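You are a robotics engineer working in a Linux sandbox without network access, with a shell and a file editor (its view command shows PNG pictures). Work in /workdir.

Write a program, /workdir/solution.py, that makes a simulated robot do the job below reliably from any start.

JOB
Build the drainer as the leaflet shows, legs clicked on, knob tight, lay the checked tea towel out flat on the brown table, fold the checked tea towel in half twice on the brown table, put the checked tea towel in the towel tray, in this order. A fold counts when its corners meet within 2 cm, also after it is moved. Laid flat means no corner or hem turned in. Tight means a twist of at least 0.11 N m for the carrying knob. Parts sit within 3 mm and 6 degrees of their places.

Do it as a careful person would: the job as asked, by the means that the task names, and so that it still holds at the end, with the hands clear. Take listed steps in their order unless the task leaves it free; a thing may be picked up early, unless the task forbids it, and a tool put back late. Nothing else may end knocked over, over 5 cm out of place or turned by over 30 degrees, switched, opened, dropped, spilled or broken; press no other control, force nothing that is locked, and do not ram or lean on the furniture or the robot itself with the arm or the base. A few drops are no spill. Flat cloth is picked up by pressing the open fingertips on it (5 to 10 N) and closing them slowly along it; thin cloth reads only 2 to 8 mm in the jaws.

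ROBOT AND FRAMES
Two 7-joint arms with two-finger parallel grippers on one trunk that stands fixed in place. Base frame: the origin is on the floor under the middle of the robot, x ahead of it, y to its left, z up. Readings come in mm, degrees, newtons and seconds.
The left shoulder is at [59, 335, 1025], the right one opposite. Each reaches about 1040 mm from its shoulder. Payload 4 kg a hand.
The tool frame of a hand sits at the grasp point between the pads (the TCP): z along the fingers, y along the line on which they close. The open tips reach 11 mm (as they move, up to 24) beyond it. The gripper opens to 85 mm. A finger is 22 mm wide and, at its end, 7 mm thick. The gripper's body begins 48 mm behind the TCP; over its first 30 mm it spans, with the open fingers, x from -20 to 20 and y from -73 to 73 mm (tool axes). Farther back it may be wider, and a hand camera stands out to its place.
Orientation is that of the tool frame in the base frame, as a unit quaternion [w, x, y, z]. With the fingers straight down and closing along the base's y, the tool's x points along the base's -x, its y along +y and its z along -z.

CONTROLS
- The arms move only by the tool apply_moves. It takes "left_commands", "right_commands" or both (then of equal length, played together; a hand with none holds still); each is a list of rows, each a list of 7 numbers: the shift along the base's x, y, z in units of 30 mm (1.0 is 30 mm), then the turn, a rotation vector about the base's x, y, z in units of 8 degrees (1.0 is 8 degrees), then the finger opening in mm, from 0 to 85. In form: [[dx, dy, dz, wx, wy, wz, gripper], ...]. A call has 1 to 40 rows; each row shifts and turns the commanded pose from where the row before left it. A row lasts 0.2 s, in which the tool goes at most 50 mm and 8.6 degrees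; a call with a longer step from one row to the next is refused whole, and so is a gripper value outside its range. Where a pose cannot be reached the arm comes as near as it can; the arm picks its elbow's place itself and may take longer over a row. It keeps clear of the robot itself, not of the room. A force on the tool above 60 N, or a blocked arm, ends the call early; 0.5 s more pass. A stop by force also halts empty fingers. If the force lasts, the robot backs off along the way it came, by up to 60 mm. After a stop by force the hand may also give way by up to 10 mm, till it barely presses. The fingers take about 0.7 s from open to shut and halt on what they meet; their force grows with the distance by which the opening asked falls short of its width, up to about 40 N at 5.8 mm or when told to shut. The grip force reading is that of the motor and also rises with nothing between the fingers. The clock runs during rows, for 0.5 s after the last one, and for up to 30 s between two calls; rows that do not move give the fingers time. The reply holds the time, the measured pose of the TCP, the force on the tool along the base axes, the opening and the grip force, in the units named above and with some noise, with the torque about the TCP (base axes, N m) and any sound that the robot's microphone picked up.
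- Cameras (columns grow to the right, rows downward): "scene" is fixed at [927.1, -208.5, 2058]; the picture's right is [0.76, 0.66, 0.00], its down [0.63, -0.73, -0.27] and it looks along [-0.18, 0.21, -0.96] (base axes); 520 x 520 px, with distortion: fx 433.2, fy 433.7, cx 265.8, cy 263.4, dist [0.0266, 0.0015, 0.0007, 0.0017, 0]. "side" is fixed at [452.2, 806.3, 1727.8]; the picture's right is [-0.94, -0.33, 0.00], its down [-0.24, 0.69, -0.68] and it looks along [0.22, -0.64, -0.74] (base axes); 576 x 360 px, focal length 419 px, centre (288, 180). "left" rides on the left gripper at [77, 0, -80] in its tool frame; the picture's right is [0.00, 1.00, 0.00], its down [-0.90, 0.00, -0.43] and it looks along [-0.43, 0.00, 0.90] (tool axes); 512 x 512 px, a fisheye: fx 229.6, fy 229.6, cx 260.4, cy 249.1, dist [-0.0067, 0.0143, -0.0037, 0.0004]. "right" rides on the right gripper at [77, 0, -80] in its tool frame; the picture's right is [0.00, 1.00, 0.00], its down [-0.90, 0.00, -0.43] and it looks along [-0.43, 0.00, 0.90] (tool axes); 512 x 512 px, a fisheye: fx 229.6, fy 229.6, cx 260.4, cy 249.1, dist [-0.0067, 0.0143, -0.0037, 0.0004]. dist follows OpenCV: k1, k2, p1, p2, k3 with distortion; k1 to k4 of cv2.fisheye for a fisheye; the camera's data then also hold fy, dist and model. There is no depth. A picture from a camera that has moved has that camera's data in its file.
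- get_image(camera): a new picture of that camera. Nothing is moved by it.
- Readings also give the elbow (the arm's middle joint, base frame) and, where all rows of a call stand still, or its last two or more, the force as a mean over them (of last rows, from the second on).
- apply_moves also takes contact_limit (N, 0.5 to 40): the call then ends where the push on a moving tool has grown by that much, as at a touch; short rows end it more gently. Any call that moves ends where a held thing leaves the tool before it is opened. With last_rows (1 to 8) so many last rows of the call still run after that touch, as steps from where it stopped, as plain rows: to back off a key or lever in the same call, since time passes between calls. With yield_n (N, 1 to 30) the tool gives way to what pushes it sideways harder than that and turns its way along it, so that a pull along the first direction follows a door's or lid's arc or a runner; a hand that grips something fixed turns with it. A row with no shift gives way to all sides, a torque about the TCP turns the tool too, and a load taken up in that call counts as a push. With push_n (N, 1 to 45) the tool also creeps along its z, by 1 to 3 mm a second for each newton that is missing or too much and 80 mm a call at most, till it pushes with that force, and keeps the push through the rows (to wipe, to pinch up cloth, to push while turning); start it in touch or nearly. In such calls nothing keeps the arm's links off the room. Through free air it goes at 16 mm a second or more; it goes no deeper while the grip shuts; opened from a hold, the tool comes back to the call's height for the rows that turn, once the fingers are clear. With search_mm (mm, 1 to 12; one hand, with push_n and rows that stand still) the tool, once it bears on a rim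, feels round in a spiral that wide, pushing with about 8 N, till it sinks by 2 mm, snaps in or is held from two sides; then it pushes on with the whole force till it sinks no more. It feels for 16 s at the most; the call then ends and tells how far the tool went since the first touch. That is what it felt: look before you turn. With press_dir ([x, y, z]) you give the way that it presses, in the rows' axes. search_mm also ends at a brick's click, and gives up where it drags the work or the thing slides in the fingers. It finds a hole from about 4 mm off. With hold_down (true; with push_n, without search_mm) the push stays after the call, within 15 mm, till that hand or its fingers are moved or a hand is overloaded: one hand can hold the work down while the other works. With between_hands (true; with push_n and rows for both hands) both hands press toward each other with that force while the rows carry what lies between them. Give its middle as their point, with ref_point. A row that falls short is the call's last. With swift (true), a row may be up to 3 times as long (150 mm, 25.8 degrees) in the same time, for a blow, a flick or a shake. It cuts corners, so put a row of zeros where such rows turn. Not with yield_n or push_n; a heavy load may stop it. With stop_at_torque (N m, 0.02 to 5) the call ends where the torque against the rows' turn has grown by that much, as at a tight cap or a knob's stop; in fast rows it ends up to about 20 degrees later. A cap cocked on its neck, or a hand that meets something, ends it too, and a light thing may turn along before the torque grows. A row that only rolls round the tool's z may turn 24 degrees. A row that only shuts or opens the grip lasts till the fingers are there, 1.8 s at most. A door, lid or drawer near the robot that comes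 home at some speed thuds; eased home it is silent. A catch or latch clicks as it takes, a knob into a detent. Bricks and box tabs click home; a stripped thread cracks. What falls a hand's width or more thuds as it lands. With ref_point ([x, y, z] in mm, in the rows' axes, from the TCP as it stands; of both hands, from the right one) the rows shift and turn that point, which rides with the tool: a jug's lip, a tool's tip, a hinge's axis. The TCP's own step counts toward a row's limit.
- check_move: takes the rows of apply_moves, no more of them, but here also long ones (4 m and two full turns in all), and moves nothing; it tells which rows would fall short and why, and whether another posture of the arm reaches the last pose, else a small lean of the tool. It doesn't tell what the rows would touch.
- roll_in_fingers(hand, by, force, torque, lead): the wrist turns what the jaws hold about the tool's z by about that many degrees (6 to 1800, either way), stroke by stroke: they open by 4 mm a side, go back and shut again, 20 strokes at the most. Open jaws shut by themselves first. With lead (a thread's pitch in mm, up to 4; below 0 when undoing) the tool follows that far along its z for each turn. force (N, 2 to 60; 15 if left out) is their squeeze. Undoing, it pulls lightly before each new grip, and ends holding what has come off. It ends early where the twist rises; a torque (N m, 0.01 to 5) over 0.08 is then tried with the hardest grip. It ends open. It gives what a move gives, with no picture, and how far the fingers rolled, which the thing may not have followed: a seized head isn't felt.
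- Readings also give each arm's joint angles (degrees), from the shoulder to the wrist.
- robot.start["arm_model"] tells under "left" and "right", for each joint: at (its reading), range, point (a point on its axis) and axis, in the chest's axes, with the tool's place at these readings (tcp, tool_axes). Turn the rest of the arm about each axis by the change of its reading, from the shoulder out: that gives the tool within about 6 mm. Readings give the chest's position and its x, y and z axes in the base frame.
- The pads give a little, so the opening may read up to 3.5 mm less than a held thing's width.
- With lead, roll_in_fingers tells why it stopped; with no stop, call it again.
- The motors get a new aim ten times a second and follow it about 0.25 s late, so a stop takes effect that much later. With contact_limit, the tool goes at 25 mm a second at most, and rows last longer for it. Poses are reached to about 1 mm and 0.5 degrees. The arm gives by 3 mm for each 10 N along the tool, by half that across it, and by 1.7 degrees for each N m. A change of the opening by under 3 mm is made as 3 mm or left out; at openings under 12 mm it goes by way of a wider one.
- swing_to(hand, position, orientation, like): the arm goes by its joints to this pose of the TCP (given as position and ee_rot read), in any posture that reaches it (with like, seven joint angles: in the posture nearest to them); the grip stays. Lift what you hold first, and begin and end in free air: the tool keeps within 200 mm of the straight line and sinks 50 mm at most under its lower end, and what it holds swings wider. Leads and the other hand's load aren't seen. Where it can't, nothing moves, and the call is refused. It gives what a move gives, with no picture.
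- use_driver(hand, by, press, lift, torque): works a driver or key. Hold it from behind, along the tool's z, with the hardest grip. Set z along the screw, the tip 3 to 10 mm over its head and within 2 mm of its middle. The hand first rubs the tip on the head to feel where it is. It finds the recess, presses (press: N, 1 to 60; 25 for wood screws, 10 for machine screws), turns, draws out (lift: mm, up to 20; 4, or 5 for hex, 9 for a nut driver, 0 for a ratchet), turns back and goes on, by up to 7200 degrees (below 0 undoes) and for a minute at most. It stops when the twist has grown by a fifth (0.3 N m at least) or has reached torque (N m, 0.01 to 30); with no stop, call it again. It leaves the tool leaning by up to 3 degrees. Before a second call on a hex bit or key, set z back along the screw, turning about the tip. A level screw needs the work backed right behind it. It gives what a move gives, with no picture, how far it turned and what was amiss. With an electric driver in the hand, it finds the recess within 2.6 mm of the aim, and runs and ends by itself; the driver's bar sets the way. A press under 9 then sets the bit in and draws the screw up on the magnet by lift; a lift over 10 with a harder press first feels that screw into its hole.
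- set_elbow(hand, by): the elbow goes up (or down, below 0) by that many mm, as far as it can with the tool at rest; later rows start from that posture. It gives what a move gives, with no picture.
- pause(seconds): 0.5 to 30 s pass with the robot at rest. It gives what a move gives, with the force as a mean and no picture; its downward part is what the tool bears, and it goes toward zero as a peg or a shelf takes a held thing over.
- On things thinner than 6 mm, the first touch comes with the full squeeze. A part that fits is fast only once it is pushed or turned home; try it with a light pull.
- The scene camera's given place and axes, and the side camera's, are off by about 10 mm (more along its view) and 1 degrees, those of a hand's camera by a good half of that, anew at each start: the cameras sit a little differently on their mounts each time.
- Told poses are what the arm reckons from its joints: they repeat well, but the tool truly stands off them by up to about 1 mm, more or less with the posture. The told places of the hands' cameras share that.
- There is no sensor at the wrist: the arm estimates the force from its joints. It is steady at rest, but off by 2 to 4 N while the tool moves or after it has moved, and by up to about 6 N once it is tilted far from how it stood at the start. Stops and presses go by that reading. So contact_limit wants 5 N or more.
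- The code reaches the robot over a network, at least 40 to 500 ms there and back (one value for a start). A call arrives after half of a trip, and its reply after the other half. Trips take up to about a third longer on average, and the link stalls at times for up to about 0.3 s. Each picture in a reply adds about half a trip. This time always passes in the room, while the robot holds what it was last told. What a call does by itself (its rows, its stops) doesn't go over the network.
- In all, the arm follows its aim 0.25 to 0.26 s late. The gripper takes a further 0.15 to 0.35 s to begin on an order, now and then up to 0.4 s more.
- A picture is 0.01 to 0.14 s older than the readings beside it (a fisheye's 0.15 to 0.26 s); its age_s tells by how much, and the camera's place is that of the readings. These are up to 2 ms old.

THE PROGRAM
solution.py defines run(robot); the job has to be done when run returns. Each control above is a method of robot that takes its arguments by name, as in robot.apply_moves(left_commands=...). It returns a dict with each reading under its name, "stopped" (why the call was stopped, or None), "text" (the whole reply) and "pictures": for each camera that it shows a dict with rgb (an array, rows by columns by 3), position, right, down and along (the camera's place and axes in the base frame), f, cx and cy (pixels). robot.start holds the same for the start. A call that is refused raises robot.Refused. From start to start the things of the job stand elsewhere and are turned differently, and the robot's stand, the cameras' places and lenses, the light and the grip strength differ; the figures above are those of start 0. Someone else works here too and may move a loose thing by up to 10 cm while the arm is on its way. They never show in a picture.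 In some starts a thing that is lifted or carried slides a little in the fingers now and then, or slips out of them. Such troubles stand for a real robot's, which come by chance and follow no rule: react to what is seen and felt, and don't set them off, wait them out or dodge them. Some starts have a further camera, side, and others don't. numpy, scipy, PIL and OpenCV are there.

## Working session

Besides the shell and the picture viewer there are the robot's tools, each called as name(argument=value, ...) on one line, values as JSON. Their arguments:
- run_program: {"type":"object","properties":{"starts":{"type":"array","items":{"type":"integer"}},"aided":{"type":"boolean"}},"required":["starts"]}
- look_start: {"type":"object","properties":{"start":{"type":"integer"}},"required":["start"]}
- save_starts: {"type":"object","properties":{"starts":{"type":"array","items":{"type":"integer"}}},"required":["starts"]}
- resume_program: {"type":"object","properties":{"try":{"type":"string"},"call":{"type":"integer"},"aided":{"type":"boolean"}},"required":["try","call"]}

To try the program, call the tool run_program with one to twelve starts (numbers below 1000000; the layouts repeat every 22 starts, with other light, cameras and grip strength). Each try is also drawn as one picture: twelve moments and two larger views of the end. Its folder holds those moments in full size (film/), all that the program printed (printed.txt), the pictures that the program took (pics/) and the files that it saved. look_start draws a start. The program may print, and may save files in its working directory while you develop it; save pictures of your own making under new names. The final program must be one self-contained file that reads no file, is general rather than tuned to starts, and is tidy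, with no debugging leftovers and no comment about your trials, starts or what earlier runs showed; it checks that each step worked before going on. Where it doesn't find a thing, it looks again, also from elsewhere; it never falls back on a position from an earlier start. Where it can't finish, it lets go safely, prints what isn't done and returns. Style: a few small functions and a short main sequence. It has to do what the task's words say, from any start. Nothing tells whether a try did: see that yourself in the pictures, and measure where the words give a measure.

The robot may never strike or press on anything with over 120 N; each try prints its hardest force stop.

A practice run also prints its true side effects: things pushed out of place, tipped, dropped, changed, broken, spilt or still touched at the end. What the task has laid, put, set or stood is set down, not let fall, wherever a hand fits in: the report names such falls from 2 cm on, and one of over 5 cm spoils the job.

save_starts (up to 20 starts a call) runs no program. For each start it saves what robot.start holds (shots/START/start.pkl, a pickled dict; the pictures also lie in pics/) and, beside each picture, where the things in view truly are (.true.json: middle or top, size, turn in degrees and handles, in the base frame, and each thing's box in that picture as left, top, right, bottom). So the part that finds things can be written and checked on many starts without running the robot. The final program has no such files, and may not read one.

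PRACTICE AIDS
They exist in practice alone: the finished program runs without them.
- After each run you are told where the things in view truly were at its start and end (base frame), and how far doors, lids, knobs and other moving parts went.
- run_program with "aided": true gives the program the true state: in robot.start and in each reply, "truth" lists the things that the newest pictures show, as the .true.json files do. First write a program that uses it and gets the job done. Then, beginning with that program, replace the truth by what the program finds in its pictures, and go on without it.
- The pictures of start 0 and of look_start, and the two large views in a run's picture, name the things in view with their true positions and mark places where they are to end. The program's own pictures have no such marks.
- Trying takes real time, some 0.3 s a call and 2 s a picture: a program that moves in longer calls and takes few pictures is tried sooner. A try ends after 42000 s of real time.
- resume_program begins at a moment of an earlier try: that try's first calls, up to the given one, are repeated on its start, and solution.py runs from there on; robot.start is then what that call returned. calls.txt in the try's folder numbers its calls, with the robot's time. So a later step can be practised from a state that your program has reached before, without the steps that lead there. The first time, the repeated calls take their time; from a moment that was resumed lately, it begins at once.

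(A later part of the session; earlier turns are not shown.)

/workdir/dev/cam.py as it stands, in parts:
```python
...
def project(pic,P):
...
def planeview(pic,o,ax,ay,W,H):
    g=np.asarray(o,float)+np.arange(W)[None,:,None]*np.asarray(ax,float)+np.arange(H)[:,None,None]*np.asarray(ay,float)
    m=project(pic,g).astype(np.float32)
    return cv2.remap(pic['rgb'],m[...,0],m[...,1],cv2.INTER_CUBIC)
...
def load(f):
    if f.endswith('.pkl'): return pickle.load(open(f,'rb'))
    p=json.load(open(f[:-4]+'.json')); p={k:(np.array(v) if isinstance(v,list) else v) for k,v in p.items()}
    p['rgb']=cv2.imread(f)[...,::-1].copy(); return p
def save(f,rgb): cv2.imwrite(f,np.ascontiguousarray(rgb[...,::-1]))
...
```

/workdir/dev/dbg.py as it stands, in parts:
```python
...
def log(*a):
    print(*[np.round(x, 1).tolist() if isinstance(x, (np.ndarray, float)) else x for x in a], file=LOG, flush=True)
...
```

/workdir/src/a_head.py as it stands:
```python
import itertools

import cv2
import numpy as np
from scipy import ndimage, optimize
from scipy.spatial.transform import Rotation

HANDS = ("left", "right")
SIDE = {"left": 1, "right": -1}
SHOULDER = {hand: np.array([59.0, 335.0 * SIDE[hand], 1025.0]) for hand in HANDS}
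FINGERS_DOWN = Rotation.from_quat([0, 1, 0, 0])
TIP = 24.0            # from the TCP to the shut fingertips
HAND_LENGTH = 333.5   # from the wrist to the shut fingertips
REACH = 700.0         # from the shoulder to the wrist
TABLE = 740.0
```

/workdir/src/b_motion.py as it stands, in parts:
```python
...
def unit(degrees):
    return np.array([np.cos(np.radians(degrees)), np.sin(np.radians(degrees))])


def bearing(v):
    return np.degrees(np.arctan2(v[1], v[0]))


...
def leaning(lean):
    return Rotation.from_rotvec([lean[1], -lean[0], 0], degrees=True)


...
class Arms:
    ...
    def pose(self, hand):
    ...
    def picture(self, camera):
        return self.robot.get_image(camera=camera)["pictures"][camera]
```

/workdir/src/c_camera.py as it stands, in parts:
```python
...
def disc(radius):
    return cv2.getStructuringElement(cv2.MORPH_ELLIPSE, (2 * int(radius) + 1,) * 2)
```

```bash
cd /workdir; cat dev/mont.py; ls runs/008_start1 runs/003_start0 runs/004_start0 runs/005_start0 runs/006_start0 | tr '\n' ' '; ls dev scratch; python3 -c "
import pickle,numpy as np
for i in range(5):
    p=pickle.load(open('runs/008_start1/c%d.pkl'%i,'rb')); print({k:(np.round(v,3).tolist() if k not in('rgb','model') else '') for k,v in p.items()})
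"
```

```text
import sys,cv2,numpy as np
# usage: mont.py out cols scale files...
out,cols,sc=sys.argv[1],int(sys.argv[2]),float(sys.argv[3]); fs=sys.argv[4:]
ims=[]
for f in fs:
    im=cv2.imread(f); im=cv2.resize(im,None,fx=sc,fy=sc,interpolation=cv2.INTER_CUBIC if sc>1 else cv2.INTER_AREA)
    cv2.putText(im,'/'.join(f.split('/')[-2:])[:-4][-34:],(3,14),0,0.45,(0,255,255),1); ims.append(im)
H=max(i.shape[0] for i in ims); W=max(i.shape[1] for i in ims)
ims=[cv2.copyMakeBorder(i,0,H-i.shape[0],0,W-i.shape[1],0) for i in ims]
while len(ims)%cols: ims.append(np.zeros((H,W,3),np.uint8))
cv2.imwrite(out,np.vstack([np.hstack(ims[i:i+cols]) for i in range(0,len(ims),cols)]))
runs/003_start0: a0.pkl a0.png a1.pkl a1.png a2.pkl a2.png a3.pkl a3.png a4.pkl a4.png a5.pkl a5.png a6.pkl a6.png a7.pkl a7.png calls.txt film film.png pics printed.txt solution.py  runs/004_start0: b0.pkl b0.png b1.pkl b1.png b10.pkl b10.png b11.pkl b11.png b12.pkl b12.png b2.pkl b2.png b3.pkl b3.png b4.pkl b4.png b5.pkl b5.png b6.pkl b6.png b7.pkl b7.png b8.pkl b8.png b9.pkl b9.png calls.txt film film.png pics printed.txt solution.py  runs/005_start0: calls.txt done572.pkl done572.png done605.pkl done605.png done644.pkl done644.png done673.pkl done673.png film film.png held572.pkl held572.png held605.pkl held605.png held644.pkl held644.png held673.pkl held673.png over572.pkl over572.png over605.pkl over605.png over644.pkl over644.png over673.pkl over673.png pics printed.txt solution.py  runs/006_start0: calls.txt film film.png knob_held.pkl knob_held.png knob_over.pkl knob_over.png pics plate_done.pkl plate_done.png plate_held.pkl plate_held.png plate_over.pkl plate_over.png plate_touch.pkl plate_touch.png printed.txt ring_done.pkl ring_done.png ring_held.pkl ring_held.png ring_over.pkl ring_over.png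 solution.py  runs/008_start1: c0.pkl c0.png c1.pkl c1.png c2.pkl c2.png c3.pkl c3.png c4.pkl c4.png calls.txt film film.png pics printed.txt s5.pkl s5.png s6.pkl s6.png s7.pkl s7.png solution.py t0.pkl t0.png t1.pkl t1.png t2.pkl t2.png t3.pkl t3.png t4.pkl t4.png t5.pkl t5.png t6.pkl t6.png dev:
base0.py
cam.py
cloth0.py
dbg.py
exp1.py
exp2.py
exp3.py
exp4.py
exp5.py
fake.py
mont.py

scratch:
a0.pkl
a1.pkl
a2.pkl
a3.pkl
carryhang.pkl
end.pkl
f1.pkl
f1hang.pkl
f1held_left.pkl
f1held_right.pkl
f1held_side.pkl
f1left.pkl
f1right.pkl
f2.pkl
f2hang.pkl
f2left.pkl
f2right.pkl
faces.pkl
g0.pkl
g1.pkl
h.py
hang100.pkl
hang101.pkl
hang103.pkl
hang123.pkl
hang96.pkl
held.pkl
log.txt
m.py
o0.pkl
o0_left.pkl
o0_right.pkl
o0left.pkl
o0right.pkl
o1.pkl
o1_left.pkl
o1_right.pkl
o1left.pkl
o1right.pkl
o2_left.pkl
o2_right.pkl
o2left.pkl
o2right.pkl
o3_left.pkl
o3_right.pkl
ov.py
s0.pkl
s1.pkl
s2.pkl
s3.pkl
s3a.pkl
s4.pkl
s5.pkl
t.py
z.py
z2.py
{'position': [563.4, 330.1, 1038.8], 'right': [-0.0, 1.0, -0.0], 'down': [0.904, 0.0, 0.428], 'along': [0.428, -0.0, -0.904], 'f': 229.6, 'cx': 260.4, 'cy': 249.1, 'fy': 229.6, 'dist': [-0.007, 0.014, -0.004, 0.0], 'model': '', 'age_s': 0.232, 'rgb': ''}
{'position': [665.0, 360.1, 936.7], 'right': [0.002, 1.0, -0.003], 'down': [0.761, 0.001, 0.649], 'along': [0.649, -0.003, -0.761], 'f': 229.6, 'cx': 260.4, 'cy': 249.1, 'fy': 229.6, 'dist': [-0.007, 0.014, -0.004, 0.0], 'model': '', 'age_s': 0.228, 'rgb': ''}
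{'position': [637.1, 266.2, 964.8], 'right': [-0.71, 0.704, 0.002], 'down': [0.572, 0.574, 0.586], 'along': [0.412, 0.418, -0.81], 'f': 229.6, 'cx': 260.4, 'cy': 249.1, 'fy': 229.6, 'dist': [-0.007, 0.014, -0.004, 0.0], 'model': '', 'age_s': 0.225, 'rgb': ''}
{'position': [570.5, 402.2, 949.0], 'right': [0.423, 0.906, 0.001], 'down': [0.634, -0.297, 0.714], 'along': [0.647, -0.302, -0.7], 'f': 229.6, 'cx': 260.4, 'cy': 249.1, 'fy': 229.6, 'dist': [-0.007, 0.014, -0.004, 0.0], 'model': '', 'age_s': 0.244, 'rgb': ''}
{'position': [544.9, 113.2, 1009.0], 'right': [0.172, 0.985, -0.005], 'down': [0.89, -0.154, 0.428], 'along': [0.421, -0.078, -0.904], 'f': 229.6, 'cx': 260.4, 'cy': 249.1, 'fy': 229.6, 'dist': [-0.007, 0.014, -0.004, 0.0], 'model': '', 'age_s': 0.23, 'rgb': ''}
```

```bash
cd /workdir; python3 -c "
import pickle,numpy as np,cv2
rows=[]
for s in (1,4):
    rows.append(np.hstack([pickle.load(open('runs/008_start%d/c%d.pkl'%(s,i),'rb'))['rgb'] for i in (0,2,4)]))
cv2.imwrite('v/m.png',np.vstack(rows)[...,::-1])
"
```

```text
(no output)
```

View /workdir/v/m.png

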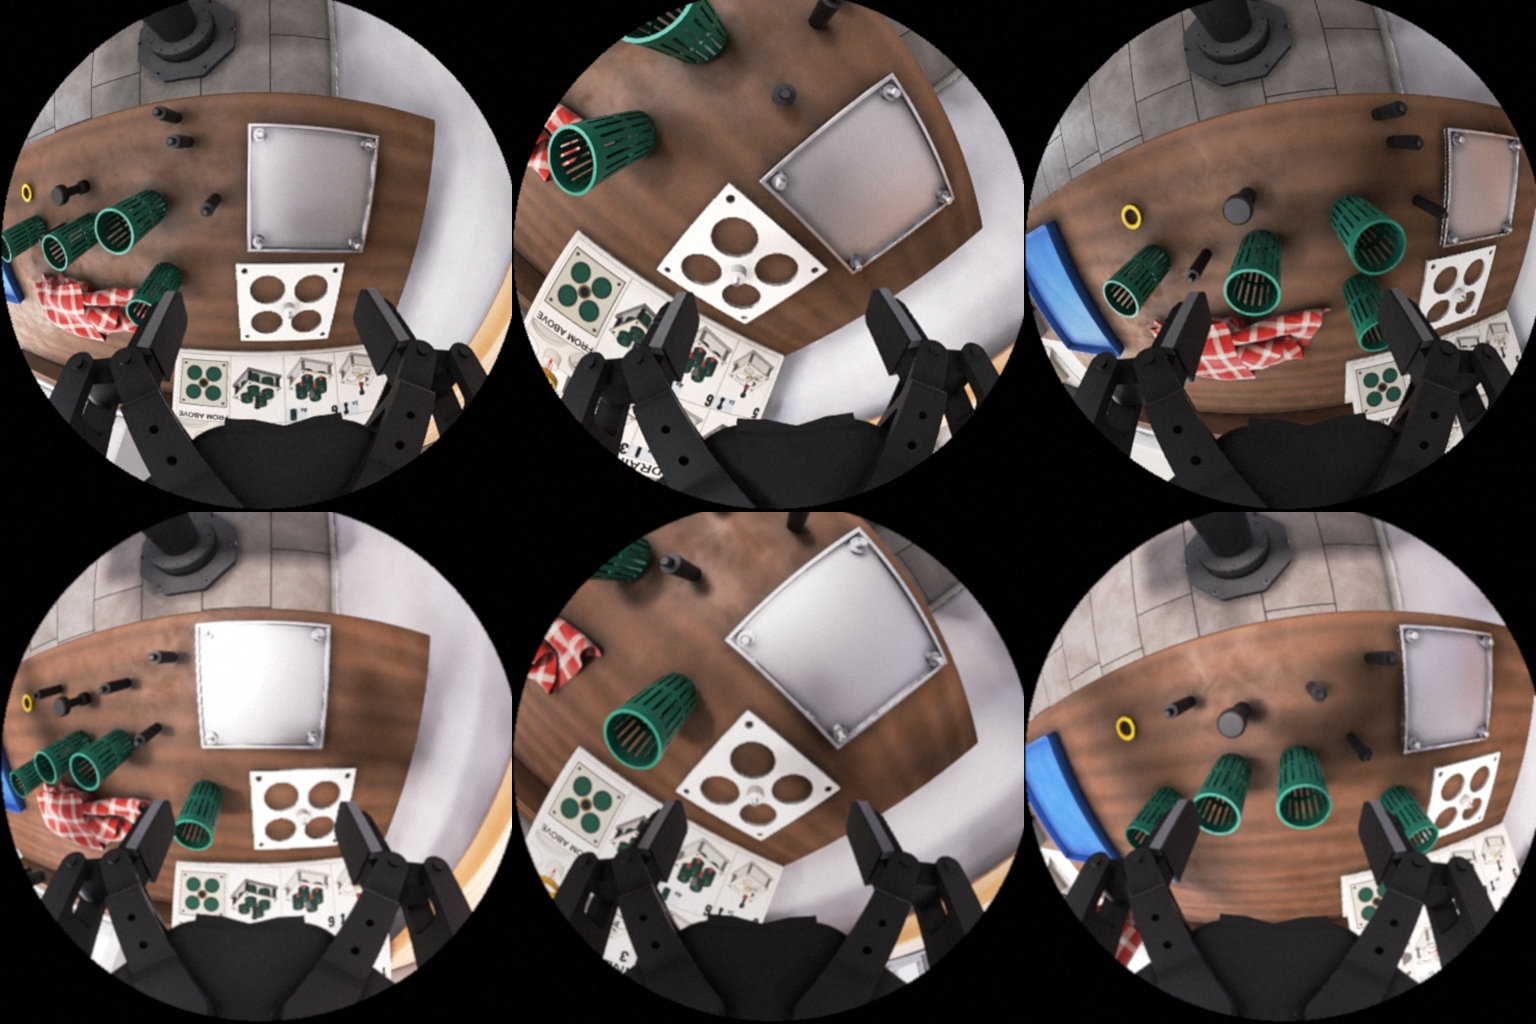

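```bash
cd /workdir; cat > scratch/col.py <<'E'
import sys; sys.path[:0]=['/workdir/dev']
import cam,json,numpy as np,cv2,collections
S=collections.defaultdict(list)
for n in range(22):
  for h in ('left','right'):
    p=cam.load(f'/workdir/shots/{n}/pics/000_{h}.png'); T=json.load(open(f'/workdir/shots/{n}/pics/000_{h}.true.json'))['things']
    im=cv2.GaussianBlur(p['rgb'].astype(np.float32),(0,0),.7)+4; L=np.log(im)
    a,b=L[...,0]-L[...,1],L[...,1]-L[...,2]
    g=np.stack(np.meshgrid(np.arange(510,900,10),np.arange(-280,250,10),[740]),-1).reshape(-1,3)
    uv=np.int32(cam.project(p,g)).clip(0,511); w=L[uv[:,1],uv[:,0]]; w=w[(w[:,0]-w[:,1]>.15)&(w[:,1]-w[:,2]>.1)]; W=np.median(w,0)
    S['woodabs'].append([W[0]-W[1],W[1]-W[2],np.exp(W[0])])
    for q in w[::8]-W: S['wood'].append([q[0]-q[1],q[1]-q[2],q[0]])
    for t in T:
        c=np.array(t['centre'],float); off={'drainer leg':[(0,0,0),(0,0,-15)],'carrying knob':[(0,0,32)],'cutlery cup':[(25,0,48),(-25,0,48),(0,0,-40)],'drainer base':[(0,0,-7),(50,50,-7),(-50,-50,-7),(50,-50,-7),(-50,50,-7)],'marker ring':[(14,0,4),(-14,0,4)],'towel tray':[(0,0,-10),(0,90,-10)]}.get(t['name'],[(0,40,-10),(0,-40,-10)] if 'plate' in t['name'] else [])
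        for o in off:
            u,v=np.int32(cam.project(p,c+o)+.5)
            if np.hypot(u-260,v-249)<235 and v<285: q=L[v,u]-W; S[t['name']].append([q[0]-q[1],q[1]-q[2],q[0]])
for k,v in S.items():
    print(k,len(v),np.percentile(v,[2,15,50,85,98],axis=0).T.round(2).tolist())
print([ (t['name'],t['size'],t['centre']) for t in json.load(open('/workdir/shots/0/pics/000_scene.true.json'))['things']])
E
python3 scratch/col.py; grep -c . runs/007_start0/calls.txt; tail -12 runs/007_start0/calls.txt | cut -c1-200; cat runs/007_start0/printed.txt | tail -12 | cut -c1-330
```

```text
138
127 202.4 s apply_moves
128 202.4 s get_image
129 205.6 s apply_moves
130 206.8 s apply_moves
131 266.2 s roll_in_fingers
132 266.3 s get_image
133 327.8 s roll_in_fingers
134 327.9 s get_image
135 396.7 s roll_in_fingers
136 396.8 s get_image
137 409.0 s roll_in_fingers
138 409.1 s get_image
roll t 396.7 [606.2, 358.1, 909.9] [-0.5 -0.6 59.7] F [0.1, 0.7, -0.3] T [-0.13, 0.04, 0.03] w 41.6 0.1 | the twist at the wrist rose to the torque asked for ['fingers rolled: 683.0', 'strokes: 6']
['time: 396.7', 'fingers rolled: 683.0', 'strokes: 6', 'stopped: the twist at the wrist rose to the torque asked for']
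{'stopped': 'the twist at the wrist rose to the torque asked for', 'time': 396.7, 'fingers rolled': 683.0, 'strokes': 6, 'pictures': {}}
     {'name': 'drainer base', 'centre': [607.0, 358.0, 754.0], 'size': [164.0, 164.0, 28.0], 'yaw': -98.0, 'tilt': 0, 'foot_top_z': [740.0, 768.0]}
     {'name': 'hole plate', 'centre': [606.0, 358.0, 828.0], 'size': [160.0, 160.0, 31.0], 'yaw': -98.0, 'tilt': 0, 'foot_top_z': [812.0, 843.0]}
     {'name': 'carrying knob', 'centre': [606.0, 358.0, 865.0], 'size': [28.0, 28.0, 66.0], 'yaw': -51.0, 'tilt': 0, 'foot_top_z': [832.0, 898.0]}
roll t 409.0 [606.4, 357.9, 910.4] [-0.5 -0.8 53.9] F [1.2, 1.2, -0.8] T [-0.16, 0.2, 0.23] w 41.2 0.1 | the twist at the wrist rose to the torque asked for ['fingers rolled: 2.0', 'strokes: 2']
['time: 409.0', 'fingers rolled: 2.0', 'strokes: 2', 'stopped: the twist at the wrist rose to the torque asked for']
{'stopped': 'the twist at the wrist rose to the torque asked for', 'time': 409.0, 'fingers rolled': 2.0, 'strokes': 2, 'pictures': {}}
     {'name': 'drainer base', 'centre': [607.0, 358.0, 754.0], 'size': [164.0, 164.0, 28.0], 'yaw': -98.0, 'tilt': 0, 'foot_top_z': [740.0, 768.0]}
     {'name': 'hole plate', 'centre': [607.0, 358.0, 828.0], 'size': [160.0, 160.0, 31.0], 'yaw': -98.0, 'tilt': 0, 'foot_top_z': [812.0, 843.0]}
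     {'name': 'carrying knob', 'centre': [607.0, 358.0, 865.0], 'size': [28.0, 28.0, 66.0], 'yaw': -50.0, 'tilt': 0, 'foot_top_z': [832.0, 898.0]}Traceback (most recent call last):
  File "/workdir/scratch/col.py", line 14, in <module>
    c=np.array(t['centre'],float); off={'drainer leg':[(0,0,0),(0,0,-15)],'carrying knob':[(0,0,32)],'cutlery cup':[(25,0,48),(-25,0,48),(0,0,-40)],'drainer base':[(0,0,-7),(50,50,-7),(-50,-50,-7),(50,-50,-7),(-50,50,-7)],'marker ring':[(14,0,4),(-14,0,4)],'towel tray':[(0,0,-10),(0,90,-10)]}.get(t['name'],[(0,40,-10),(0,-40,-10)] if 'plate' in t['name'] else [])
               ~^^^^^^^^^^
KeyError: 'centre'
```

```bash
cd /workdir; python3 -c "
import sys; sys.path[:0]=['dev']
import cam,numpy as np,cv2
fs=['runs/005_start0/held572.pkl','runs/005_start0/over572.pkl','runs/006_start0/plate_over.pkl','runs/006_start0/plate_done.pkl','runs/006_start0/ring_over.pkl','runs/006_start0/knob_over.pkl']
ims=[cam.load(f)['rgb'] for f in fs]
cam.save('v/m.png',np.vstack([np.hstack(ims[:3]),np.hstack(ims[3:])]))
"
```

```text
(no output)
```

View /workdir/v/m.png

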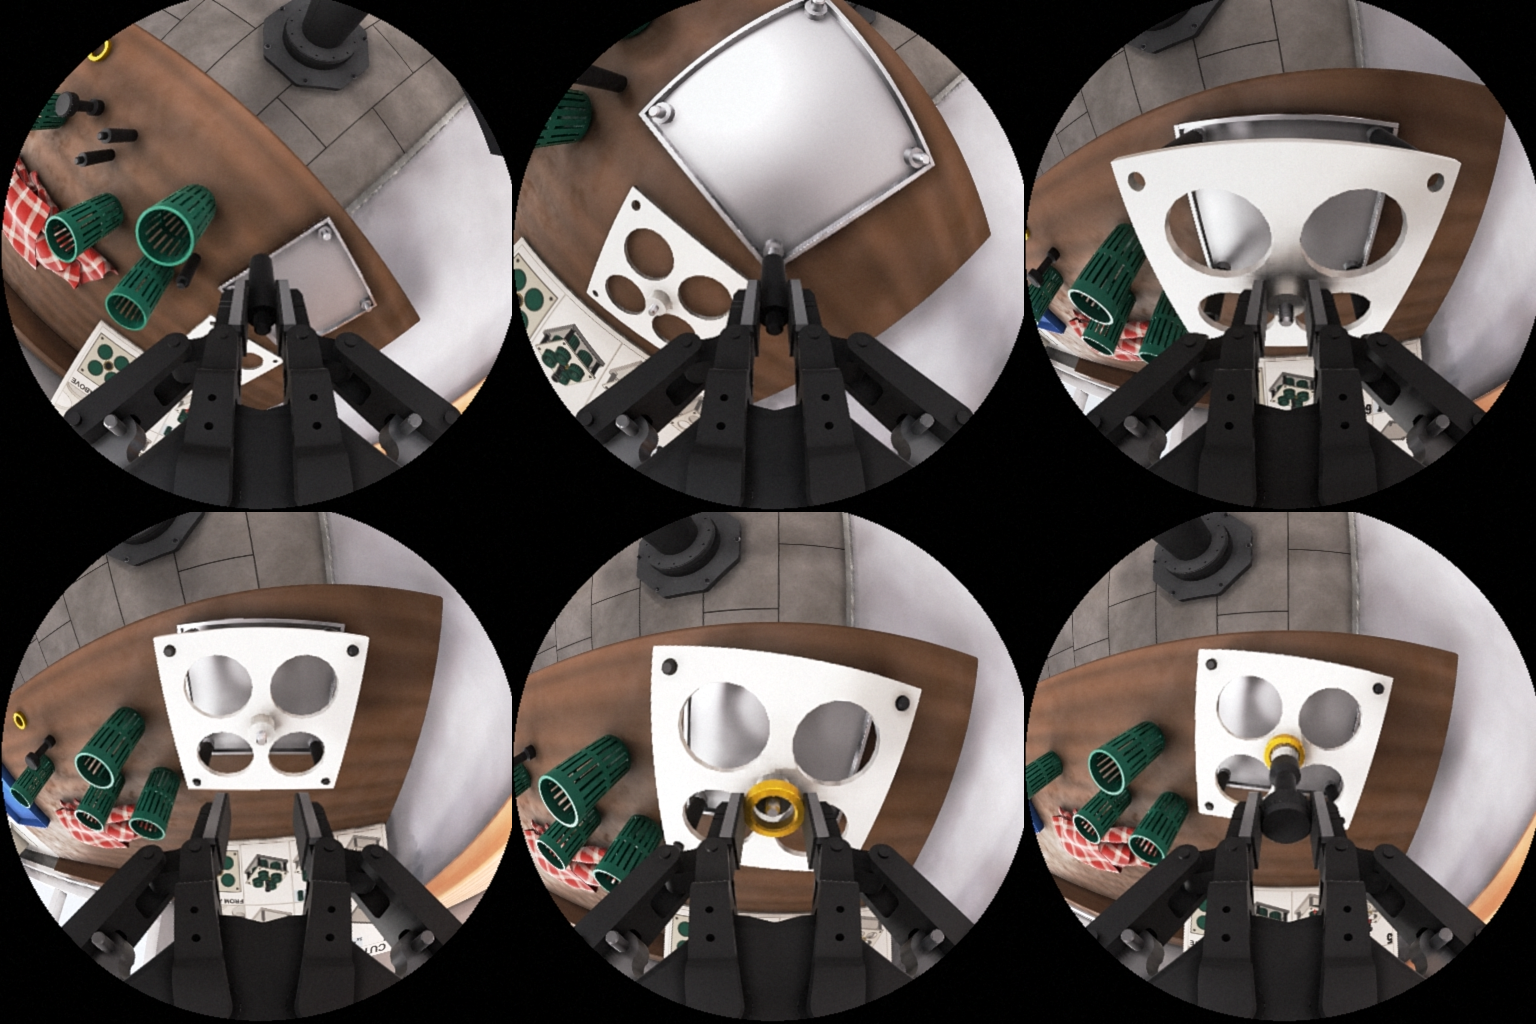

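```bash
cd /workdir; sed -i "s/    for t in T:/    for t in [t for t in T if 'centre' in t]:/; s/print(\[ (t\['name'\],t\['size'\],t\['centre'\])/print([ (t['name'],t.get('size'),t.get('centre'))/" scratch/col.py; python3 scratch/col.py
```

```text
woodabs 44 [[0.23, 0.27, 0.32, 0.36, 0.42], [0.15, 0.19, 0.24, 0.28, 0.31], [115.02, 123.79, 138.87, 152.05, 174.52]]
wood 7499 [[-0.13, -0.06, -0.02, 0.02, 0.57], [-0.14, -0.05, -0.0, 0.03, 0.08], [-0.71, -0.25, 0.0, 0.21, 0.47]]
drainer base 179 [[-0.34, -0.28, -0.23, -0.19, -0.17], [-0.25, -0.23, -0.2, -0.16, -0.14], [-0.35, 0.06, 0.21, 0.29, 0.4]]
cutlery cup 105 [[-1.46, -1.26, -1.12, -0.83, -0.31], [-0.15, -0.06, -0.01, 0.02, 0.07], [-1.89, -1.58, -1.3, -0.76, -0.04]]
marker ring 87 [[-0.32, -0.24, -0.15, -0.03, 0.02], [-0.04, 0.1, 0.5, 0.77, 1.05], [-0.62, -0.15, 0.29, 0.5, 0.61]]
drainer leg 307 [[-0.75, -0.27, -0.18, -0.07, -0.02], [-0.28, -0.22, -0.15, -0.05, -0.0], [-1.74, -1.54, -1.27, -0.66, -0.25]]
carrying knob 34 [[-0.35, -0.32, -0.28, -0.21, -0.07], [-0.28, -0.26, -0.23, -0.17, -0.06], [-0.96, -0.86, -0.69, -0.26, -0.05]]
towel tray 25 [[-0.88, -0.84, -0.75, -0.66, -0.56], [-0.75, -0.7, -0.62, -0.48, -0.29], [-1.52, -1.01, -0.28, -0.15, 0.02]]
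[('drainer base', [164.0, 164.0, 28.0], [610.0, 358.0, 754.0]), ('hole plate', [160.0, 160.0, 31.0], [809.0, 374.0, 755.0]), ('cutlery cup', [52.0, 52.0, 98.0], [725.0, 188.0, 789.0]), ('cutlery cup', [52.0, 52.0, 98.0], [617.0, 175.0, 789.0]), ('cutlery cup', [52.0, 52.0, 98.0], [708.0, 84.0, 789.0]), ('cutlery cup', [52.0, 52.0, 98.0], [652.0, -84.0, 789.0]), ('marker ring', [34.0, 34.0, 9.0], [548.0, -72.0, 744.0]), ('drainer leg', [16.0, 16.0, 66.0], [673.0, 219.0, 773.0]), ('drainer leg', [16.0, 16.0, 66.0], [605.0, 56.0, 773.0]), ('drainer leg', [16.0, 16.0, 66.0], [572.0, 240.0, 773.0]), ('drainer leg', [16.0, 16.0, 66.0], [644.0, 44.0, 773.0]), ('carrying knob', [28.0, 28.0, 66.0], [608.0, -14.0, 773.0]), ('checked tea towel', None, [820.0, -42.0, 759.0]), ('brown table', [1190.0, 620.0], None), ('towel tray', [234.0, 304.0], None)]
```

```bash
cd /workdir; cat > scratch/cal.py <<'E'
import sys; sys.path[:0]=['/workdir/dev']
import cam,json,numpy as np,cv2,time
exec(open('/workdir/src/a_head.py').read()+open('/workdir/src/b_motion.py').read()+open('/workdir/src/c_camera.py').read())
def corrected(pic, mount):
    axes = np.array([pic["right"], pic["down"], pic["along"]])
    right, down, along = Rotation.from_rotvec(mount[3:], degrees=True).as_matrix().T @ axes
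    return dict(pic, position=pic["position"] + mount[:3] @ axes, right=right, down=down, along=along)
def square(place, size, z, eye):
    segs=[]
    for k in range(4):
        out=unit(place[2]+90*k); al=unit(place[2]+90*k+90)
        if (eye[:2]-place[:2])@out < size/2-3:
            s=np.linspace(-size/2+6,size/2-6,21); P=np.c_[place[:2]+out*size/2+s[:,None]*al,np.full(21,z)]
            segs.append(np.stack([P[:-1],P[1:]],1))
    return np.concatenate(segs)
def edges(pic,image,segs,reach):
    e=project(pic,segs); mid=e.mean(1); al=e[:,1]-e[:,0]; n=al[:,::-1]*[-1,1]/np.linalg.norm(al,axis=1,keepdims=True)
    st=np.arange(-reach-3,reach+3.1,.5); px=(mid[:,None]+st[:,None]*n[:,None]).astype(np.float32)
    prof=cv2.remap(image,px[...,0],px[...,1],cv2.INTER_LINEAR)
    d=-ndimage.gaussian_filter1d(prof,1.6,axis=1,order=1); d[:,:6]=0; d[:,-6:]=0
    i=np.argmax(d,1).clip(1,len(st)-2); k=np.arange(len(i)); a,b,c=d[k,i-1],d[k,i],d[k,i+1]
    off=st[i]+.25*np.clip((a-c)/np.minimum(a-2*b+c,-1e-6),-1,1)
    ok=(np.hypot(mid[:,0]-pic['cx'],mid[:,1]-pic['cy'])<245)&(np.nan_to_num(prof.min(1))>-900)&(b>2)
    return mid+off[:,None]*n,n*ok[:,None],off
for s in range(1,7):
    T={t['name']:t for t in json.load(open(f'/workdir/shots/{s}/pics/000_scene.true.json'))['things']}
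    pics=[cam.load(f'/workdir/runs/008_start{s}/c{i}.pkl') for i in range(5)]
    ims=[]
    for p in pics:
        im=p['rgb'].astype(np.float32); f=im[...,2]-float(sys.argv[1])*im[...,0]
        f[cv2.dilate((cv2.blur(im,(5,5)).max(2)<45).astype(np.uint8),disc(2))>0]=-1e4; ims.append(f)
    t0=np.array([*T['drainer base']['centre'][:2],T['drainer base']['yaw'],*T['hole plate']['centre'][:2],T['hole plate']['yaw']],float)
    x=np.r_[np.zeros(6),t0,164,160,754,746]; x0=x.copy()
    for reach in (9,5,3,2):
        eyes=[corrected(p,x[:6])['position'] for p in pics]; xe=x.copy()
        def model(x,eye): return np.concatenate([square(x[6:9],x[12],x[14],eye+[*(x[6:8]-xe[6:8]),0]),square(x[9:12],x[13],x[15],eye+[*(x[9:11]-xe[9:11]),0])])
        E=[edges(corrected(p,x[:6]),im,model(x,e),reach) for p,im,e in zip(pics,ims,eyes)]
        def res(x): return np.concatenate([((project(corrected(p,x[:6]),model(x,e)).mean(1)-t)*n).sum(1) for p,e,(t,n,_) in zip(pics,eyes,E)]+[x[:6]/[8,8,8,1,1,1]*.3,(x[12:]-x0[12:])*float(sys.argv[2])])
        try: r=optimize.least_squares(res,x,loss='cauchy',f_scale=reach/6); x=r.x
        except ValueError: print('x'); pass
    f=np.abs(r.fun[r.fun!=0]); print(s,'mount',x[:6].round(2),'err',(x[6:12]-t0).round(1),x[12:].round(1),'n',len(f),'med',np.median(f).round(2),(f<.6).mean().round(2))
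E
for a in "0 .3" "0.55 .3" "0 5"; do echo $a; python3 scratch/cal.py $a; done
```

```text
0 .3
x
x
x
x
0.55 .3
x
x
x
x
0 5
x
x
x
xTraceback (most recent call last):
  File "/workdir/scratch/cal.py", line 41, in <module>
    f=np.abs(r.fun[r.fun!=0]); print(s,'mount',x[:6].round(2),'err',(x[6:12]-t0).round(1),x[12:].round(1),'n',len(f),'med',np.median(f).round(2),(f<.6).mean().round(2))
             ^
NameError: name 'r' is not defined
Traceback (most recent call last):
  File "/workdir/scratch/cal.py", line 41, in <module>
    f=np.abs(r.fun[r.fun!=0]); print(s,'mount',x[:6].round(2),'err',(x[6:12]-t0).round(1),x[12:].round(1),'n',len(f),'med',np.median(f).round(2),(f<.6).mean().round(2))
             ^
NameError: name 'r' is not defined
Traceback (most recent call last):
  File "/workdir/scratch/cal.py", line 41, in <module>
    f=np.abs(r.fun[r.fun!=0]); print(s,'mount',x[:6].round(2),'err',(x[6:12]-t0).round(1),x[12:].round(1),'n',len(f),'med',np.median(f).round(2),(f<.6).mean().round(2))
             ^
NameError: name 'r' is not defined
```

```bash
cd /workdir; cat > src/d_sight.py <<'E'


# ---------------------------------------------------------------- outlines
# A thing's place is laid out like a hand's pose. An outline takes the eye's
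# position in the thing's frame and gives short directed pieces of its edge.

def stance(place):
    return (leaning(place[4:6]) * Rotation.from_euler("z", place[3], degrees=True)).as_matrix()


def placed(place, points):
    return place[:3] + np.asarray(points, float) @ stance(place).T


def pieces(line):
    return np.stack([line[:-1], line[1:]], 1)


def rectangle(size, top):
    def outline(eye):
        found = [np.zeros((0, 2, 3))]
        for k in range(4):
            out, half, length = unit(90 * k), size[k % 2] / 2, size[1 - k % 2] / 2 - 6
            if eye[:2] @ out < half - 3:
                line = out * half + np.outer(np.linspace(-length, length, 21), unit(90 * k + 90))
                found.append(pieces(np.c_[line, np.full(21, top)]))
        return np.concatenate(found)
    return outline


def round_thing(*drums):
    """The outline of drums given as (bottom, top, radius at the bottom, radius at the top)."""
    def outline(eye):
        found, away = [], bearing(-eye)
        for bottom, top, *radii in drums:
            graze = np.degrees(np.arccos(-min(1, radii[1] / np.linalg.norm(eye[:2]))))
            near = np.c_[radii[0] * unit(away + np.linspace(graze, 360 - graze, 8)).T, np.full(8, bottom)]
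            far = np.c_[radii[1] * unit(away + np.linspace(-graze, graze, 13)).T, np.full(13, top)]
            found.append(pieces(far))
            if graze < 150:
                found += [pieces(near), pieces(np.linspace(far[-1], near[0], 9)), pieces(np.linspace(near[-1], far[0], 9))]
        return np.concatenate(found)
    return outline


def across(pic, edge):
    """The middle and the outward direction, in the picture, of each piece of an edge."""
    ends = project(pic, edge)
    along = ends[..., 1, :] - ends[..., 0, :]
    return ends.mean(-2), along[..., ::-1] * [-1, 1] / (np.linalg.norm(along, axis=-1, keepdims=True) + 1e-9)


def find_edge(pic, image, edge, reach):
    """Where `image` falls most steeply within `reach` pixels of each piece; no direction where it doesn't."""
    middle, outward = across(pic, edge)
    steps = np.arange(-reach - 3, reach + 3.1, 0.25)
    profile = read(image, middle[:, None] + steps[:, None] * outward[:, None])
    fall = -ndimage.gaussian_filter1d(np.nan_to_num(profile), 3.2, axis=1, order=1)[:, 12:-12]
    seen = np.isfinite(profile).all(1) & (fall.max(1) > 0.012)
    return middle + steps[12 + fall.argmax(1), None] * outward, outward * seen[:, None]


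def fit_outline(pic, image, outline, place, free, reaches=(8, 4, 2)):
    """Adjust the `free` numbers of a place to a picture; also gives how many pieces of edge agree."""
    place, free = np.array(place, float), list(free)
    for reach in reaches:
        edge = outline((pic["position"] - place[:3]) @ stance(place))
        target, outward = find_edge(pic, image, placed(place, edge), reach)

        def misses(change):
            moved = place + np.eye(6)[free].T @ change
            return np.r_[((project(pic, placed(moved, edge)).mean(1) - target) * outward).sum(1), 0.03 * change]

        result = optimize.least_squares(misses, np.zeros(len(free)), loss="cauchy", f_scale=max(0.7, reach / 4))
        place[free] += result.x
    return place, int(np.sum(outward.any(1) & (np.abs(result.fun[:len(edge)]) < 1.2)))
E
cat > src/c_camera.py <<'E'


# ---------------------------------------------------------------- cameras

def project(pic, points):
    """Pixels (column, row) of points in the base frame, in a hand's fisheye picture."""
    local = (np.asarray(points, float) - pic["position"]) @ np.array([pic["right"], pic["down"], pic["along"]]).T
    radius = np.linalg.norm(local[..., :2], axis=-1, keepdims=True) + 1e-9
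    angle = np.arctan2(radius, local[..., 2:])
    scale = angle * np.polyval([*pic["dist"][::-1], 1], angle ** 2) / radius
    return local[..., :2] * scale * [pic["f"], pic["fy"]] + [pic["cx"], pic["cy"]]


def remounted(pic, mount):
    """The picture with its camera shifted and turned in its own axes."""
    axes = np.array([pic["right"], pic["down"], pic["along"]])
    right, down, along = Rotation.from_rotvec(mount[3:], degrees=True).as_matrix().T @ axes
    return dict(pic, position=pic["position"] + mount[:3] @ axes, right=right, down=down, along=along)


def read(image, pixels):
    return ndimage.map_coordinates(image, [pixels[..., 1], pixels[..., 0]], order=1, cval=np.nan)


def sample(pic, image, points):
    return read(image, project(pic, points))


def grid(low, high, z, grain):
    x, y = np.meshgrid(np.arange(low[0], high[0], grain), np.arange(low[1], high[1], grain), indexing="ij")
    return np.stack([x, y, np.full(x.shape, float(z))], -1)


def disc(radius):
    return cv2.getStructuringElement(cv2.MORPH_ELLIPSE, (2 * int(radius) + 1,) * 2)


def tints(pic):
    """Images that are about 1 on things of a colour, 0 on the table's wood and nan outside the lens."""
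    rgb = cv2.GaussianBlur(pic["rgb"].astype(np.float32), (0, 0), 0.5) + 4
    warm, yellow = np.moveaxis(np.log(rgb[..., :2] / rgb[..., 1:]), -1, 0)
    wood = (abs(warm - 0.35) < 0.17) & (abs(yellow - 0.27) < 0.15) & (rgb[..., 0] > 60)
    rgb /= np.median(rgb[wood], axis=0)
    r, g, b = np.moveaxis(rgb, -1, 0)
    images = {"pale": (b - r) / 0.6, "light": (b - 1) / 1.5, "green": (g - r) / 0.7, "yellow": (g - b) / 1.2,
              "blue": (b - g) / 1.2, "dark": (1 - g) / 0.6}
    rows, columns = np.indices(r.shape)
    outside = np.hypot(columns - pic["cx"], rows - pic["cy"]) > 1.08 * pic["f"]
    return {name: np.where(outside, np.nan, image) for name, image in images.items()}
E
cat > scratch/v0.py <<'E'
import sys; sys.path[:0]=['/workdir/dev']
import cam,json,numpy as np,cv2,time
exec(''.join(open('/workdir/src/'+f).read() for f in('a_head.py','b_motion.py','c_camera.py','d_sight.py')))
def things(s): return [t for t in json.load(open(f'/workdir/shots/{s}/pics/000_scene.true.json'))['things'] if 'centre' in t]
E
cat > scratch/cal.py <<'E'
exec(open('/workdir/scratch/v0.py').read())
M={}
for s in range(1,7):
    T={t['name']:t for t in things(s)}
    pics=[cam.load(f'/workdir/runs/008_start{s}/c{i}.pkl') for i in range(5)]
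    ims=[tints(p)[sys.argv[1]] for p in pics]
    t0=np.array([*T['drainer base']['centre'][:2],T['drainer base']['yaw'],*T['hole plate']['centre'][:2],T['hole plate']['yaw']],float)
    x=np.r_[np.zeros(6),t0,1,1,754,746]; x0=x.copy()
    def pl(x,k): return np.array([*x[6+3*k:8+3*k],x[14+k],x[8+3*k],0,0])
    for reach in (9,5,3,2):
        J=[]
        for p,im in zip(pics,ims):
            for k,sz in enumerate((164,160)):
                q=remounted(p,x[:6]); e=rectangle((sz,sz),0)((q['position']-pl(x,k)[:3])@stance(pl(x,k)))
                J.append((p,k,e,*find_edge(q,im,placed(pl(x,k),e*x[12+k]),reach)))
        def res(x): return np.concatenate([((project(remounted(p,x[:6]),placed(pl(x,k),e*x[12+k])).mean(1)-t)*n).sum(1) for p,k,e,t,n in J]+[x[:6]/[8,8,8,1,1,1]*.3,(x[12:]-x0[12:])*[160,160,1,1]*float(sys.argv[2])])
        r=optimize.least_squares(res,x,loss='cauchy',f_scale=reach/6,x_scale=[1]*12+[.01,.01,1,1]); x=r.x
    M[s]=x[:6]
    f=np.abs(r.fun[r.fun!=0]); print(s,'mount',x[:6].round(2),'err',(x[6:12]-t0).round(1),(x[12:]*[164,160,1,1]).round(1),'n',len(f),'med',np.median(f).round(2),(f<.6).mean().round(2))
import pickle; pickle.dump(M,open('/workdir/scratch/mounts.pk','wb'))
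E
for a in "pale .3" "light .3"; do echo $a; python3 scratch/cal.py $a; done
```

```text
pale .3
1 mount [-6.28  1.46 11.42  0.21  0.36  0.5 ] err [ 0.5 -0.5 -0.1  1.1 -1.4 -0.3] [165.6 160.5 750.1 741.7] n 565 med 0.23 0.81
2 mount [-5.76  1.03  2.44  0.45  0.05 -0.33] err [ 1.9 -0.  -0.3  1.4  0.2  0.1] [164.2 160.6 755.5 746. ] n 569 med 0.24 0.99
3 mount [-4.51 -1.4  -1.98  0.96  0.49 -0.21] err [ 0.1 -1.3  0.6  0.7 -0.3  0.6] [164.8 161.3 756.2 746.3] n 593 med 0.23 0.99
4 mount [ 1.98  3.11  3.78  0.66  0.26 -0.34] err [-1.7 -0.6  0.1 -0.5 -0.3 -0.1] [165.  162.2 753.3 742. ] n 589 med 0.21 0.96
5 mount [-5.38  3.31 -0.06  0.32 -0.16 -0.33] err [ 0.2 -0.9  0.2 -1.9 -0.7 -0.2] [163.8 159.9 761.9 751.6] n 570 med 0.2 0.9
6 mount [ 3.77  9.92  2.65 -0.08 -0.33 -0.24] err [ 1.6  0.1  0.2  0.4 -0.8 -0.4] [163.8 160.1 753.6 742.9] n 539 med 0.22 0.96
light .3
1 mount [-6.12  1.78 11.12  0.23  0.34  0.5 ] err [ 0.5 -0.4 -0.1  1.3 -1.4 -0.3] [165.4 160.5 750.8 741.9] n 565 med 0.2 0.83
2 mount [-5.63  1.13  2.39  0.48  0.03 -0.34] err [ 1.8  0.  -0.3  1.3  0.2  0.1] [164.2 160.6 755.6 746. ] n 569 med 0.22 0.99
3 mount [-4.41 -1.34 -2.04  0.98  0.48 -0.22] err [ 0.1 -1.2  0.6  0.7 -0.3  0.6] [164.7 161.2 756.3 746.2] n 593 med 0.24 0.99
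4 mount [ 1.97  3.03  3.9   0.63  0.25 -0.33] err [-1.5 -0.7  0.1 -0.4 -0.4 -0.1] [164.7 162.  753.4 742. ] n 588 med 0.21 0.95
5 mount [-5.29  3.45 -0.33  0.35 -0.17 -0.33] err [ 0.1 -0.7  0.2 -2.  -0.7 -0.2] [163.6 159.9 762.2 751.6] n 570 med 0.2 0.9
6 mount [ 3.84  9.86  2.85 -0.07 -0.34 -0.24] err [ 1.6  0.1  0.2  0.5 -0.8 -0.4] [163.8 160.3 753.5 742.6] n 539 med 0.23 0.96
```

```bash
cd /workdir; sed -i 's/1,1,754,746/1,1,756,746/; s/\[160,160,1,1\]\*float(sys.argv\[2\])/[160*float(sys.argv[3]),160*float(sys.argv[3]),float(sys.argv[2]),float(sys.argv[2])]/; s/r=optimize.least_squares(res,x,loss=.cauchy.,f_scale=reach\/6/r=optimize.least_squares(res,x,loss="soft_l1",f_scale=reach\/6/; s/(9,5,3,2)/(12,8,5,3,2)/' scratch/cal.py; for a in "light 100 100" "light 100 .3"; do echo $a; python3 scratch/cal.py $a; done
```

```text
light 100 100
1 mount [-6.35  4.42  9.28  0.25  0.57  0.37] err [ 0.9 -0.2  0.1  0.6 -0.4 -0.1] [164. 160. 756. 746.] n 564 med 0.26 0.8
2 mount [-5.92  1.68  2.79  0.58  0.08 -0.29] err [ 2.1 -0.1 -0.3  1.3  0.2  0.1] [164. 160. 756. 746.] n 569 med 0.24 0.98
3 mount [-4.57 -1.98 -0.84  0.94  0.52 -0.14] err [ 0.3 -1.2  0.6  0.6 -0.3  0.6] [164. 160. 756. 746.] n 594 med 0.24 0.98
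4 mount [ 1.91  4.41  2.97  0.59  0.36 -0.35] err [-0.8 -0.4  0.1 -1.2 -0.5 -0.1] [164. 160. 756. 746.] n 591 med 0.24 0.93
5 mount [-5.45 -1.52  3.36  0.09 -0.29 -0.23] err [-0.5 -1.   0.1 -1.6 -1.3 -0.2] [164. 160. 756. 746.] n 569 med 0.24 0.86
6 mount [ 3.720e+00  1.213e+01  9.200e-01  1.000e-02 -2.600e-01 -3.400e-01] err [ 1.6  0.1  0.3 -0.2 -0.5 -0.3] [164. 160. 756. 746.] n 539 med 0.24 0.96
light 100 .3
1 mount [-6.15  4.77  8.21  0.24  0.53  0.29] err [ 0.6 -0.1  0.1  0.9 -0.3 -0.1] [164.7 161.2 756.  746. ] n 564 med 0.25 0.82
2 mount [-5.61  1.39  2.2   0.49  0.03 -0.34] err [ 1.9  0.  -0.3  1.5  0.2  0.1] [164.1 160.9 756.  746. ] n 569 med 0.24 0.99
3 mount [-4.35 -1.61 -1.87  0.95  0.47 -0.22] err [ 0.1 -1.2  0.6  0.7 -0.3  0.6] [164.7 161.2 756.  746. ] n 593 med 0.24 0.99
4 mount [ 1.97  4.66  2.48  0.61  0.35 -0.39] err [-1.  -0.5  0.2 -1.3 -0.3 -0. ] [164.4 160.6 756.  746. ] n 590 med 0.23 0.94
5 mount [-5.5  -0.92  2.79  0.18 -0.28 -0.25] err [-0.8 -0.9  0.1 -1.5 -1.2 -0.2] [164.6 160.5 756.  746. ] n 569 med 0.24 0.88
6 mount [ 3.68 11.7   1.53 -0.03 -0.25 -0.31] err [ 1.8 -0.   0.3 -0.2 -0.7 -0.3] [163.5 159.1 756.  746. ] n 540 med 0.24 0.96
```

```bash
cd /workdir; grep -n "c%d\|'c'" -B6 -A2 runs/008_start1/solution.py | cut -c1-220 | head -30; cat >> scratch/cal.py <<'E'
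for s in range(1,7):
    T={t['name']:t for t in things(s)}; o=[]
    for i in range(5):
        p=remounted(cam.load(f'/workdir/runs/008_start{s}/c{i}.pkl'),M[s]); im=tints(p)['light']
        for nm,sz,z in(('drainer base',164.3,756),('hole plate',160.6,746)):
            t=T[nm]; P=np.array([*t['centre'][:2],z,t['yaw'],0,0]); Q,n=fit_outline(p,im,rectangle((sz,sz),0),P,[0,1,3]); o.append('%4.1f %4.1f %4.1f (%d)'%(*(Q-P)[[0,1,3]],n))
    print(s,'base ',' | '.join(o[::2])); print(s,'plate',' | '.join(o[1::2]))
E
python3 scratch/cal.py light 100 .3 | tail -12
```

```text
1 base   1.6 -0.4 -0.1 (80) |  1.1  0.1  0.1 (41) |  0.4 -0.2  0.2 (59) | -0.0 -0.2  0.2 (71) |  0.4  1.8 -0.2 (45)
1 plate  3.2 -0.8 -0.2 (60) |  1.9 -0.2  0.0 (60) |  0.9 -0.2  0.1 (40) | -1.9 -0.4 -0.0 (60) |  0.3  0.8 -0.1 (35)
2 base   1.9 -0.2 -0.3 (80) |  1.9  0.1 -0.4 (42) |  1.8  0.3 -0.4 (60) |  2.0  0.1 -0.2 (74) |  2.0 -0.2 -0.2 (48)
2 plate  1.5  0.0  0.1 (60) |  1.8 -0.1 -0.1 (60) |  1.9  0.9  0.1 (38) |  1.1  0.6  0.2 (60) |  1.2  1.1  0.0 (32)
3 base   0.0 -1.6  0.6 (80) |  0.3 -1.1  0.6 (44) | -0.0 -0.9  0.5 (60) |  0.1 -1.2  0.7 (80) | -0.1 -0.7  0.5 (60)
3 plate  0.9 -0.5  0.5 (60) |  1.1 -0.4  0.6 (60) |  1.7  0.4  0.7 (40) | -0.0 -0.0  0.6 (60) |  0.9  0.8  0.7 (40)
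4 base  -0.6 -0.6  0.3 (80) | -0.9 -0.7  0.3 (36) | -1.2 -0.2  0.1 (79) | -1.3 -0.4  0.2 (78) | -1.0 -0.6  0.2 (59)
4 plate  1.4 -0.4 -0.4 (47) | -1.2 -0.3 -0.0 (60) | -1.8 -1.3 -0.2 (40) | -1.6  0.1  0.1 (60) | -1.8 -0.3 -0.4 (37)
5 base  -1.1 -1.3  0.1 (80) | -0.8 -0.6  0.2 (40) | -0.4 -0.5 -0.1 (60) | -0.1 -1.0 -0.0 (75) | -1.1  1.2 -0.2 (44)
5 plate -1.9 -1.4 -0.2 (60) | -2.1 -0.6 -0.0 (60) | -0.8 -1.5 -0.3 (40) | -1.1 -1.7 -0.2 (60) | -2.0  0.0 -0.3 (40)
6 base   2.0 -0.2  0.4 (60) |  1.6  0.2  0.2 (39) |  1.6 -0.2  0.1 (58) |  1.5  0.1  0.4 (69) |  2.0 -1.4  0.4 (40)
6 plate -0.3 -0.1 -0.4 (52) | -0.9 -0.5 -0.4 (60) | -0.9 -1.2 -0.4 (39) | -2.1 -0.1 -0.2 (57) | -1.1 -2.3 -0.7 (39)
```

```bash
cd /workdir; grep -n "c{\|c%\|snap\|pic(" runs/008_start1/solution.py | cut -c1-200 | head -12; head -14 runs/008_start1/calls.txt | tr '\n' ';'; cat > scratch/show.py <<'E'
exec(open('/workdir/scratch/v0.py').read())
import pickle; M=pickle.load(open('/workdir/scratch/mounts.pk','rb')); rows=[]
for s in (1,4):
    T={t['name']:t for t in things(s)}; o=[]
    for i in (0,1,3):
        p=remounted(cam.load(f'/workdir/runs/008_start{s}/c{i}.pkl'),M[s]); t=T['hole plate']; c=np.array([*t['centre'][:2],746.])
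        g=.5; N=440; im=cam.planeview(p,c+[110,110,0],[0,-g,0],[-g,0,0],N,N).copy()
        P=np.array([*c,t['yaw'],0,0])
        def uv(Q): return np.int32(np.c_[(c[1]+110-Q[:,1])/g,(c[0]+110-Q[:,0])/g]+.5)
        for Q in [np.array([[80,80,0],[-80,80,0],[-80,-80,0],[80,-80,0]])]+[np.c_[np.array([a,b])+27*unit(np.arange(0,360,15)).T,np.zeros(24)] for a in(-34,34) for b in (-34,34)]:
            cv2.polylines(im,[uv(placed(P,Q))],True,(255,0,0),1)
        o.append(im)
    rows.append(np.hstack(o))
cam.save('/workdir/v/m.png',np.vstack(rows))
E
python3 scratch/show.py
```

```text
24:    def snap(s,cam,name):
59:    both(A,([640,330,960],tool(0,0)),(p+[0,0,170],R,w)); A.snap('left','c0'); A.snap('right','t0')
60:    both(A,([760,360,880],tool(0,15)),(p+[0,0,70],R)); A.snap('left','c1'); A.snap('right','t1')
61:    both(A,([700,330,900],tool(45,10)),(p+[0,0,30],R)); A.snap('left','c2'); 
62:    A.go(h,p+[0,0,-3],R,step=4,contact_limit=5); A.show(h,'touch %s'%p); A.snap('right','t2')
64:    A.raw(h,[[0,0,0,0,0,0,w]]*2+[[0,0,0,0,0,0,x] for x in ws]+[[0,0,0,0,0,0,0]]*2,push_n=f,press_dir=[0,0,-1]); A.grip[h]=0; A.show(h,'pinch'); A.snap('right','t3')
65:    both(A,([660,360,900],tool(-25,20)),(p+[0,0,150],R)); A.show(h,'lift'); A.snap('left','c3'); A.snap('right','t4'); tow()
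66:    both(A,([620,100,930],tool(-10,0)),([780,-200,1300],tool(10,60))); A.show(h,'lift'); A.snap('left','c4'); A.snap('right','t5'); tow(); A.snap('side','s5')
67:    A.go('left',[620,100,1100],tool(-60,60)); A.snap('left','t6'); tow();A.snap('side','s6'); A.snap('scene','s7')
1 2.4 s apply_moves;2 2.5 s get_image;3 2.7 s get_image;4 4.4 s apply_moves;5 4.5 s get_image;6 4.8 s get_image;7 6.6 s apply_moves;8 6.8 s get_image;9 9.2 s apply_moves;10 9.3 s get_image;11 14.2 s apply_moves;12 14.3 s get_image;13 16.9 s apply_moves;14 17.1 s get_image;
```

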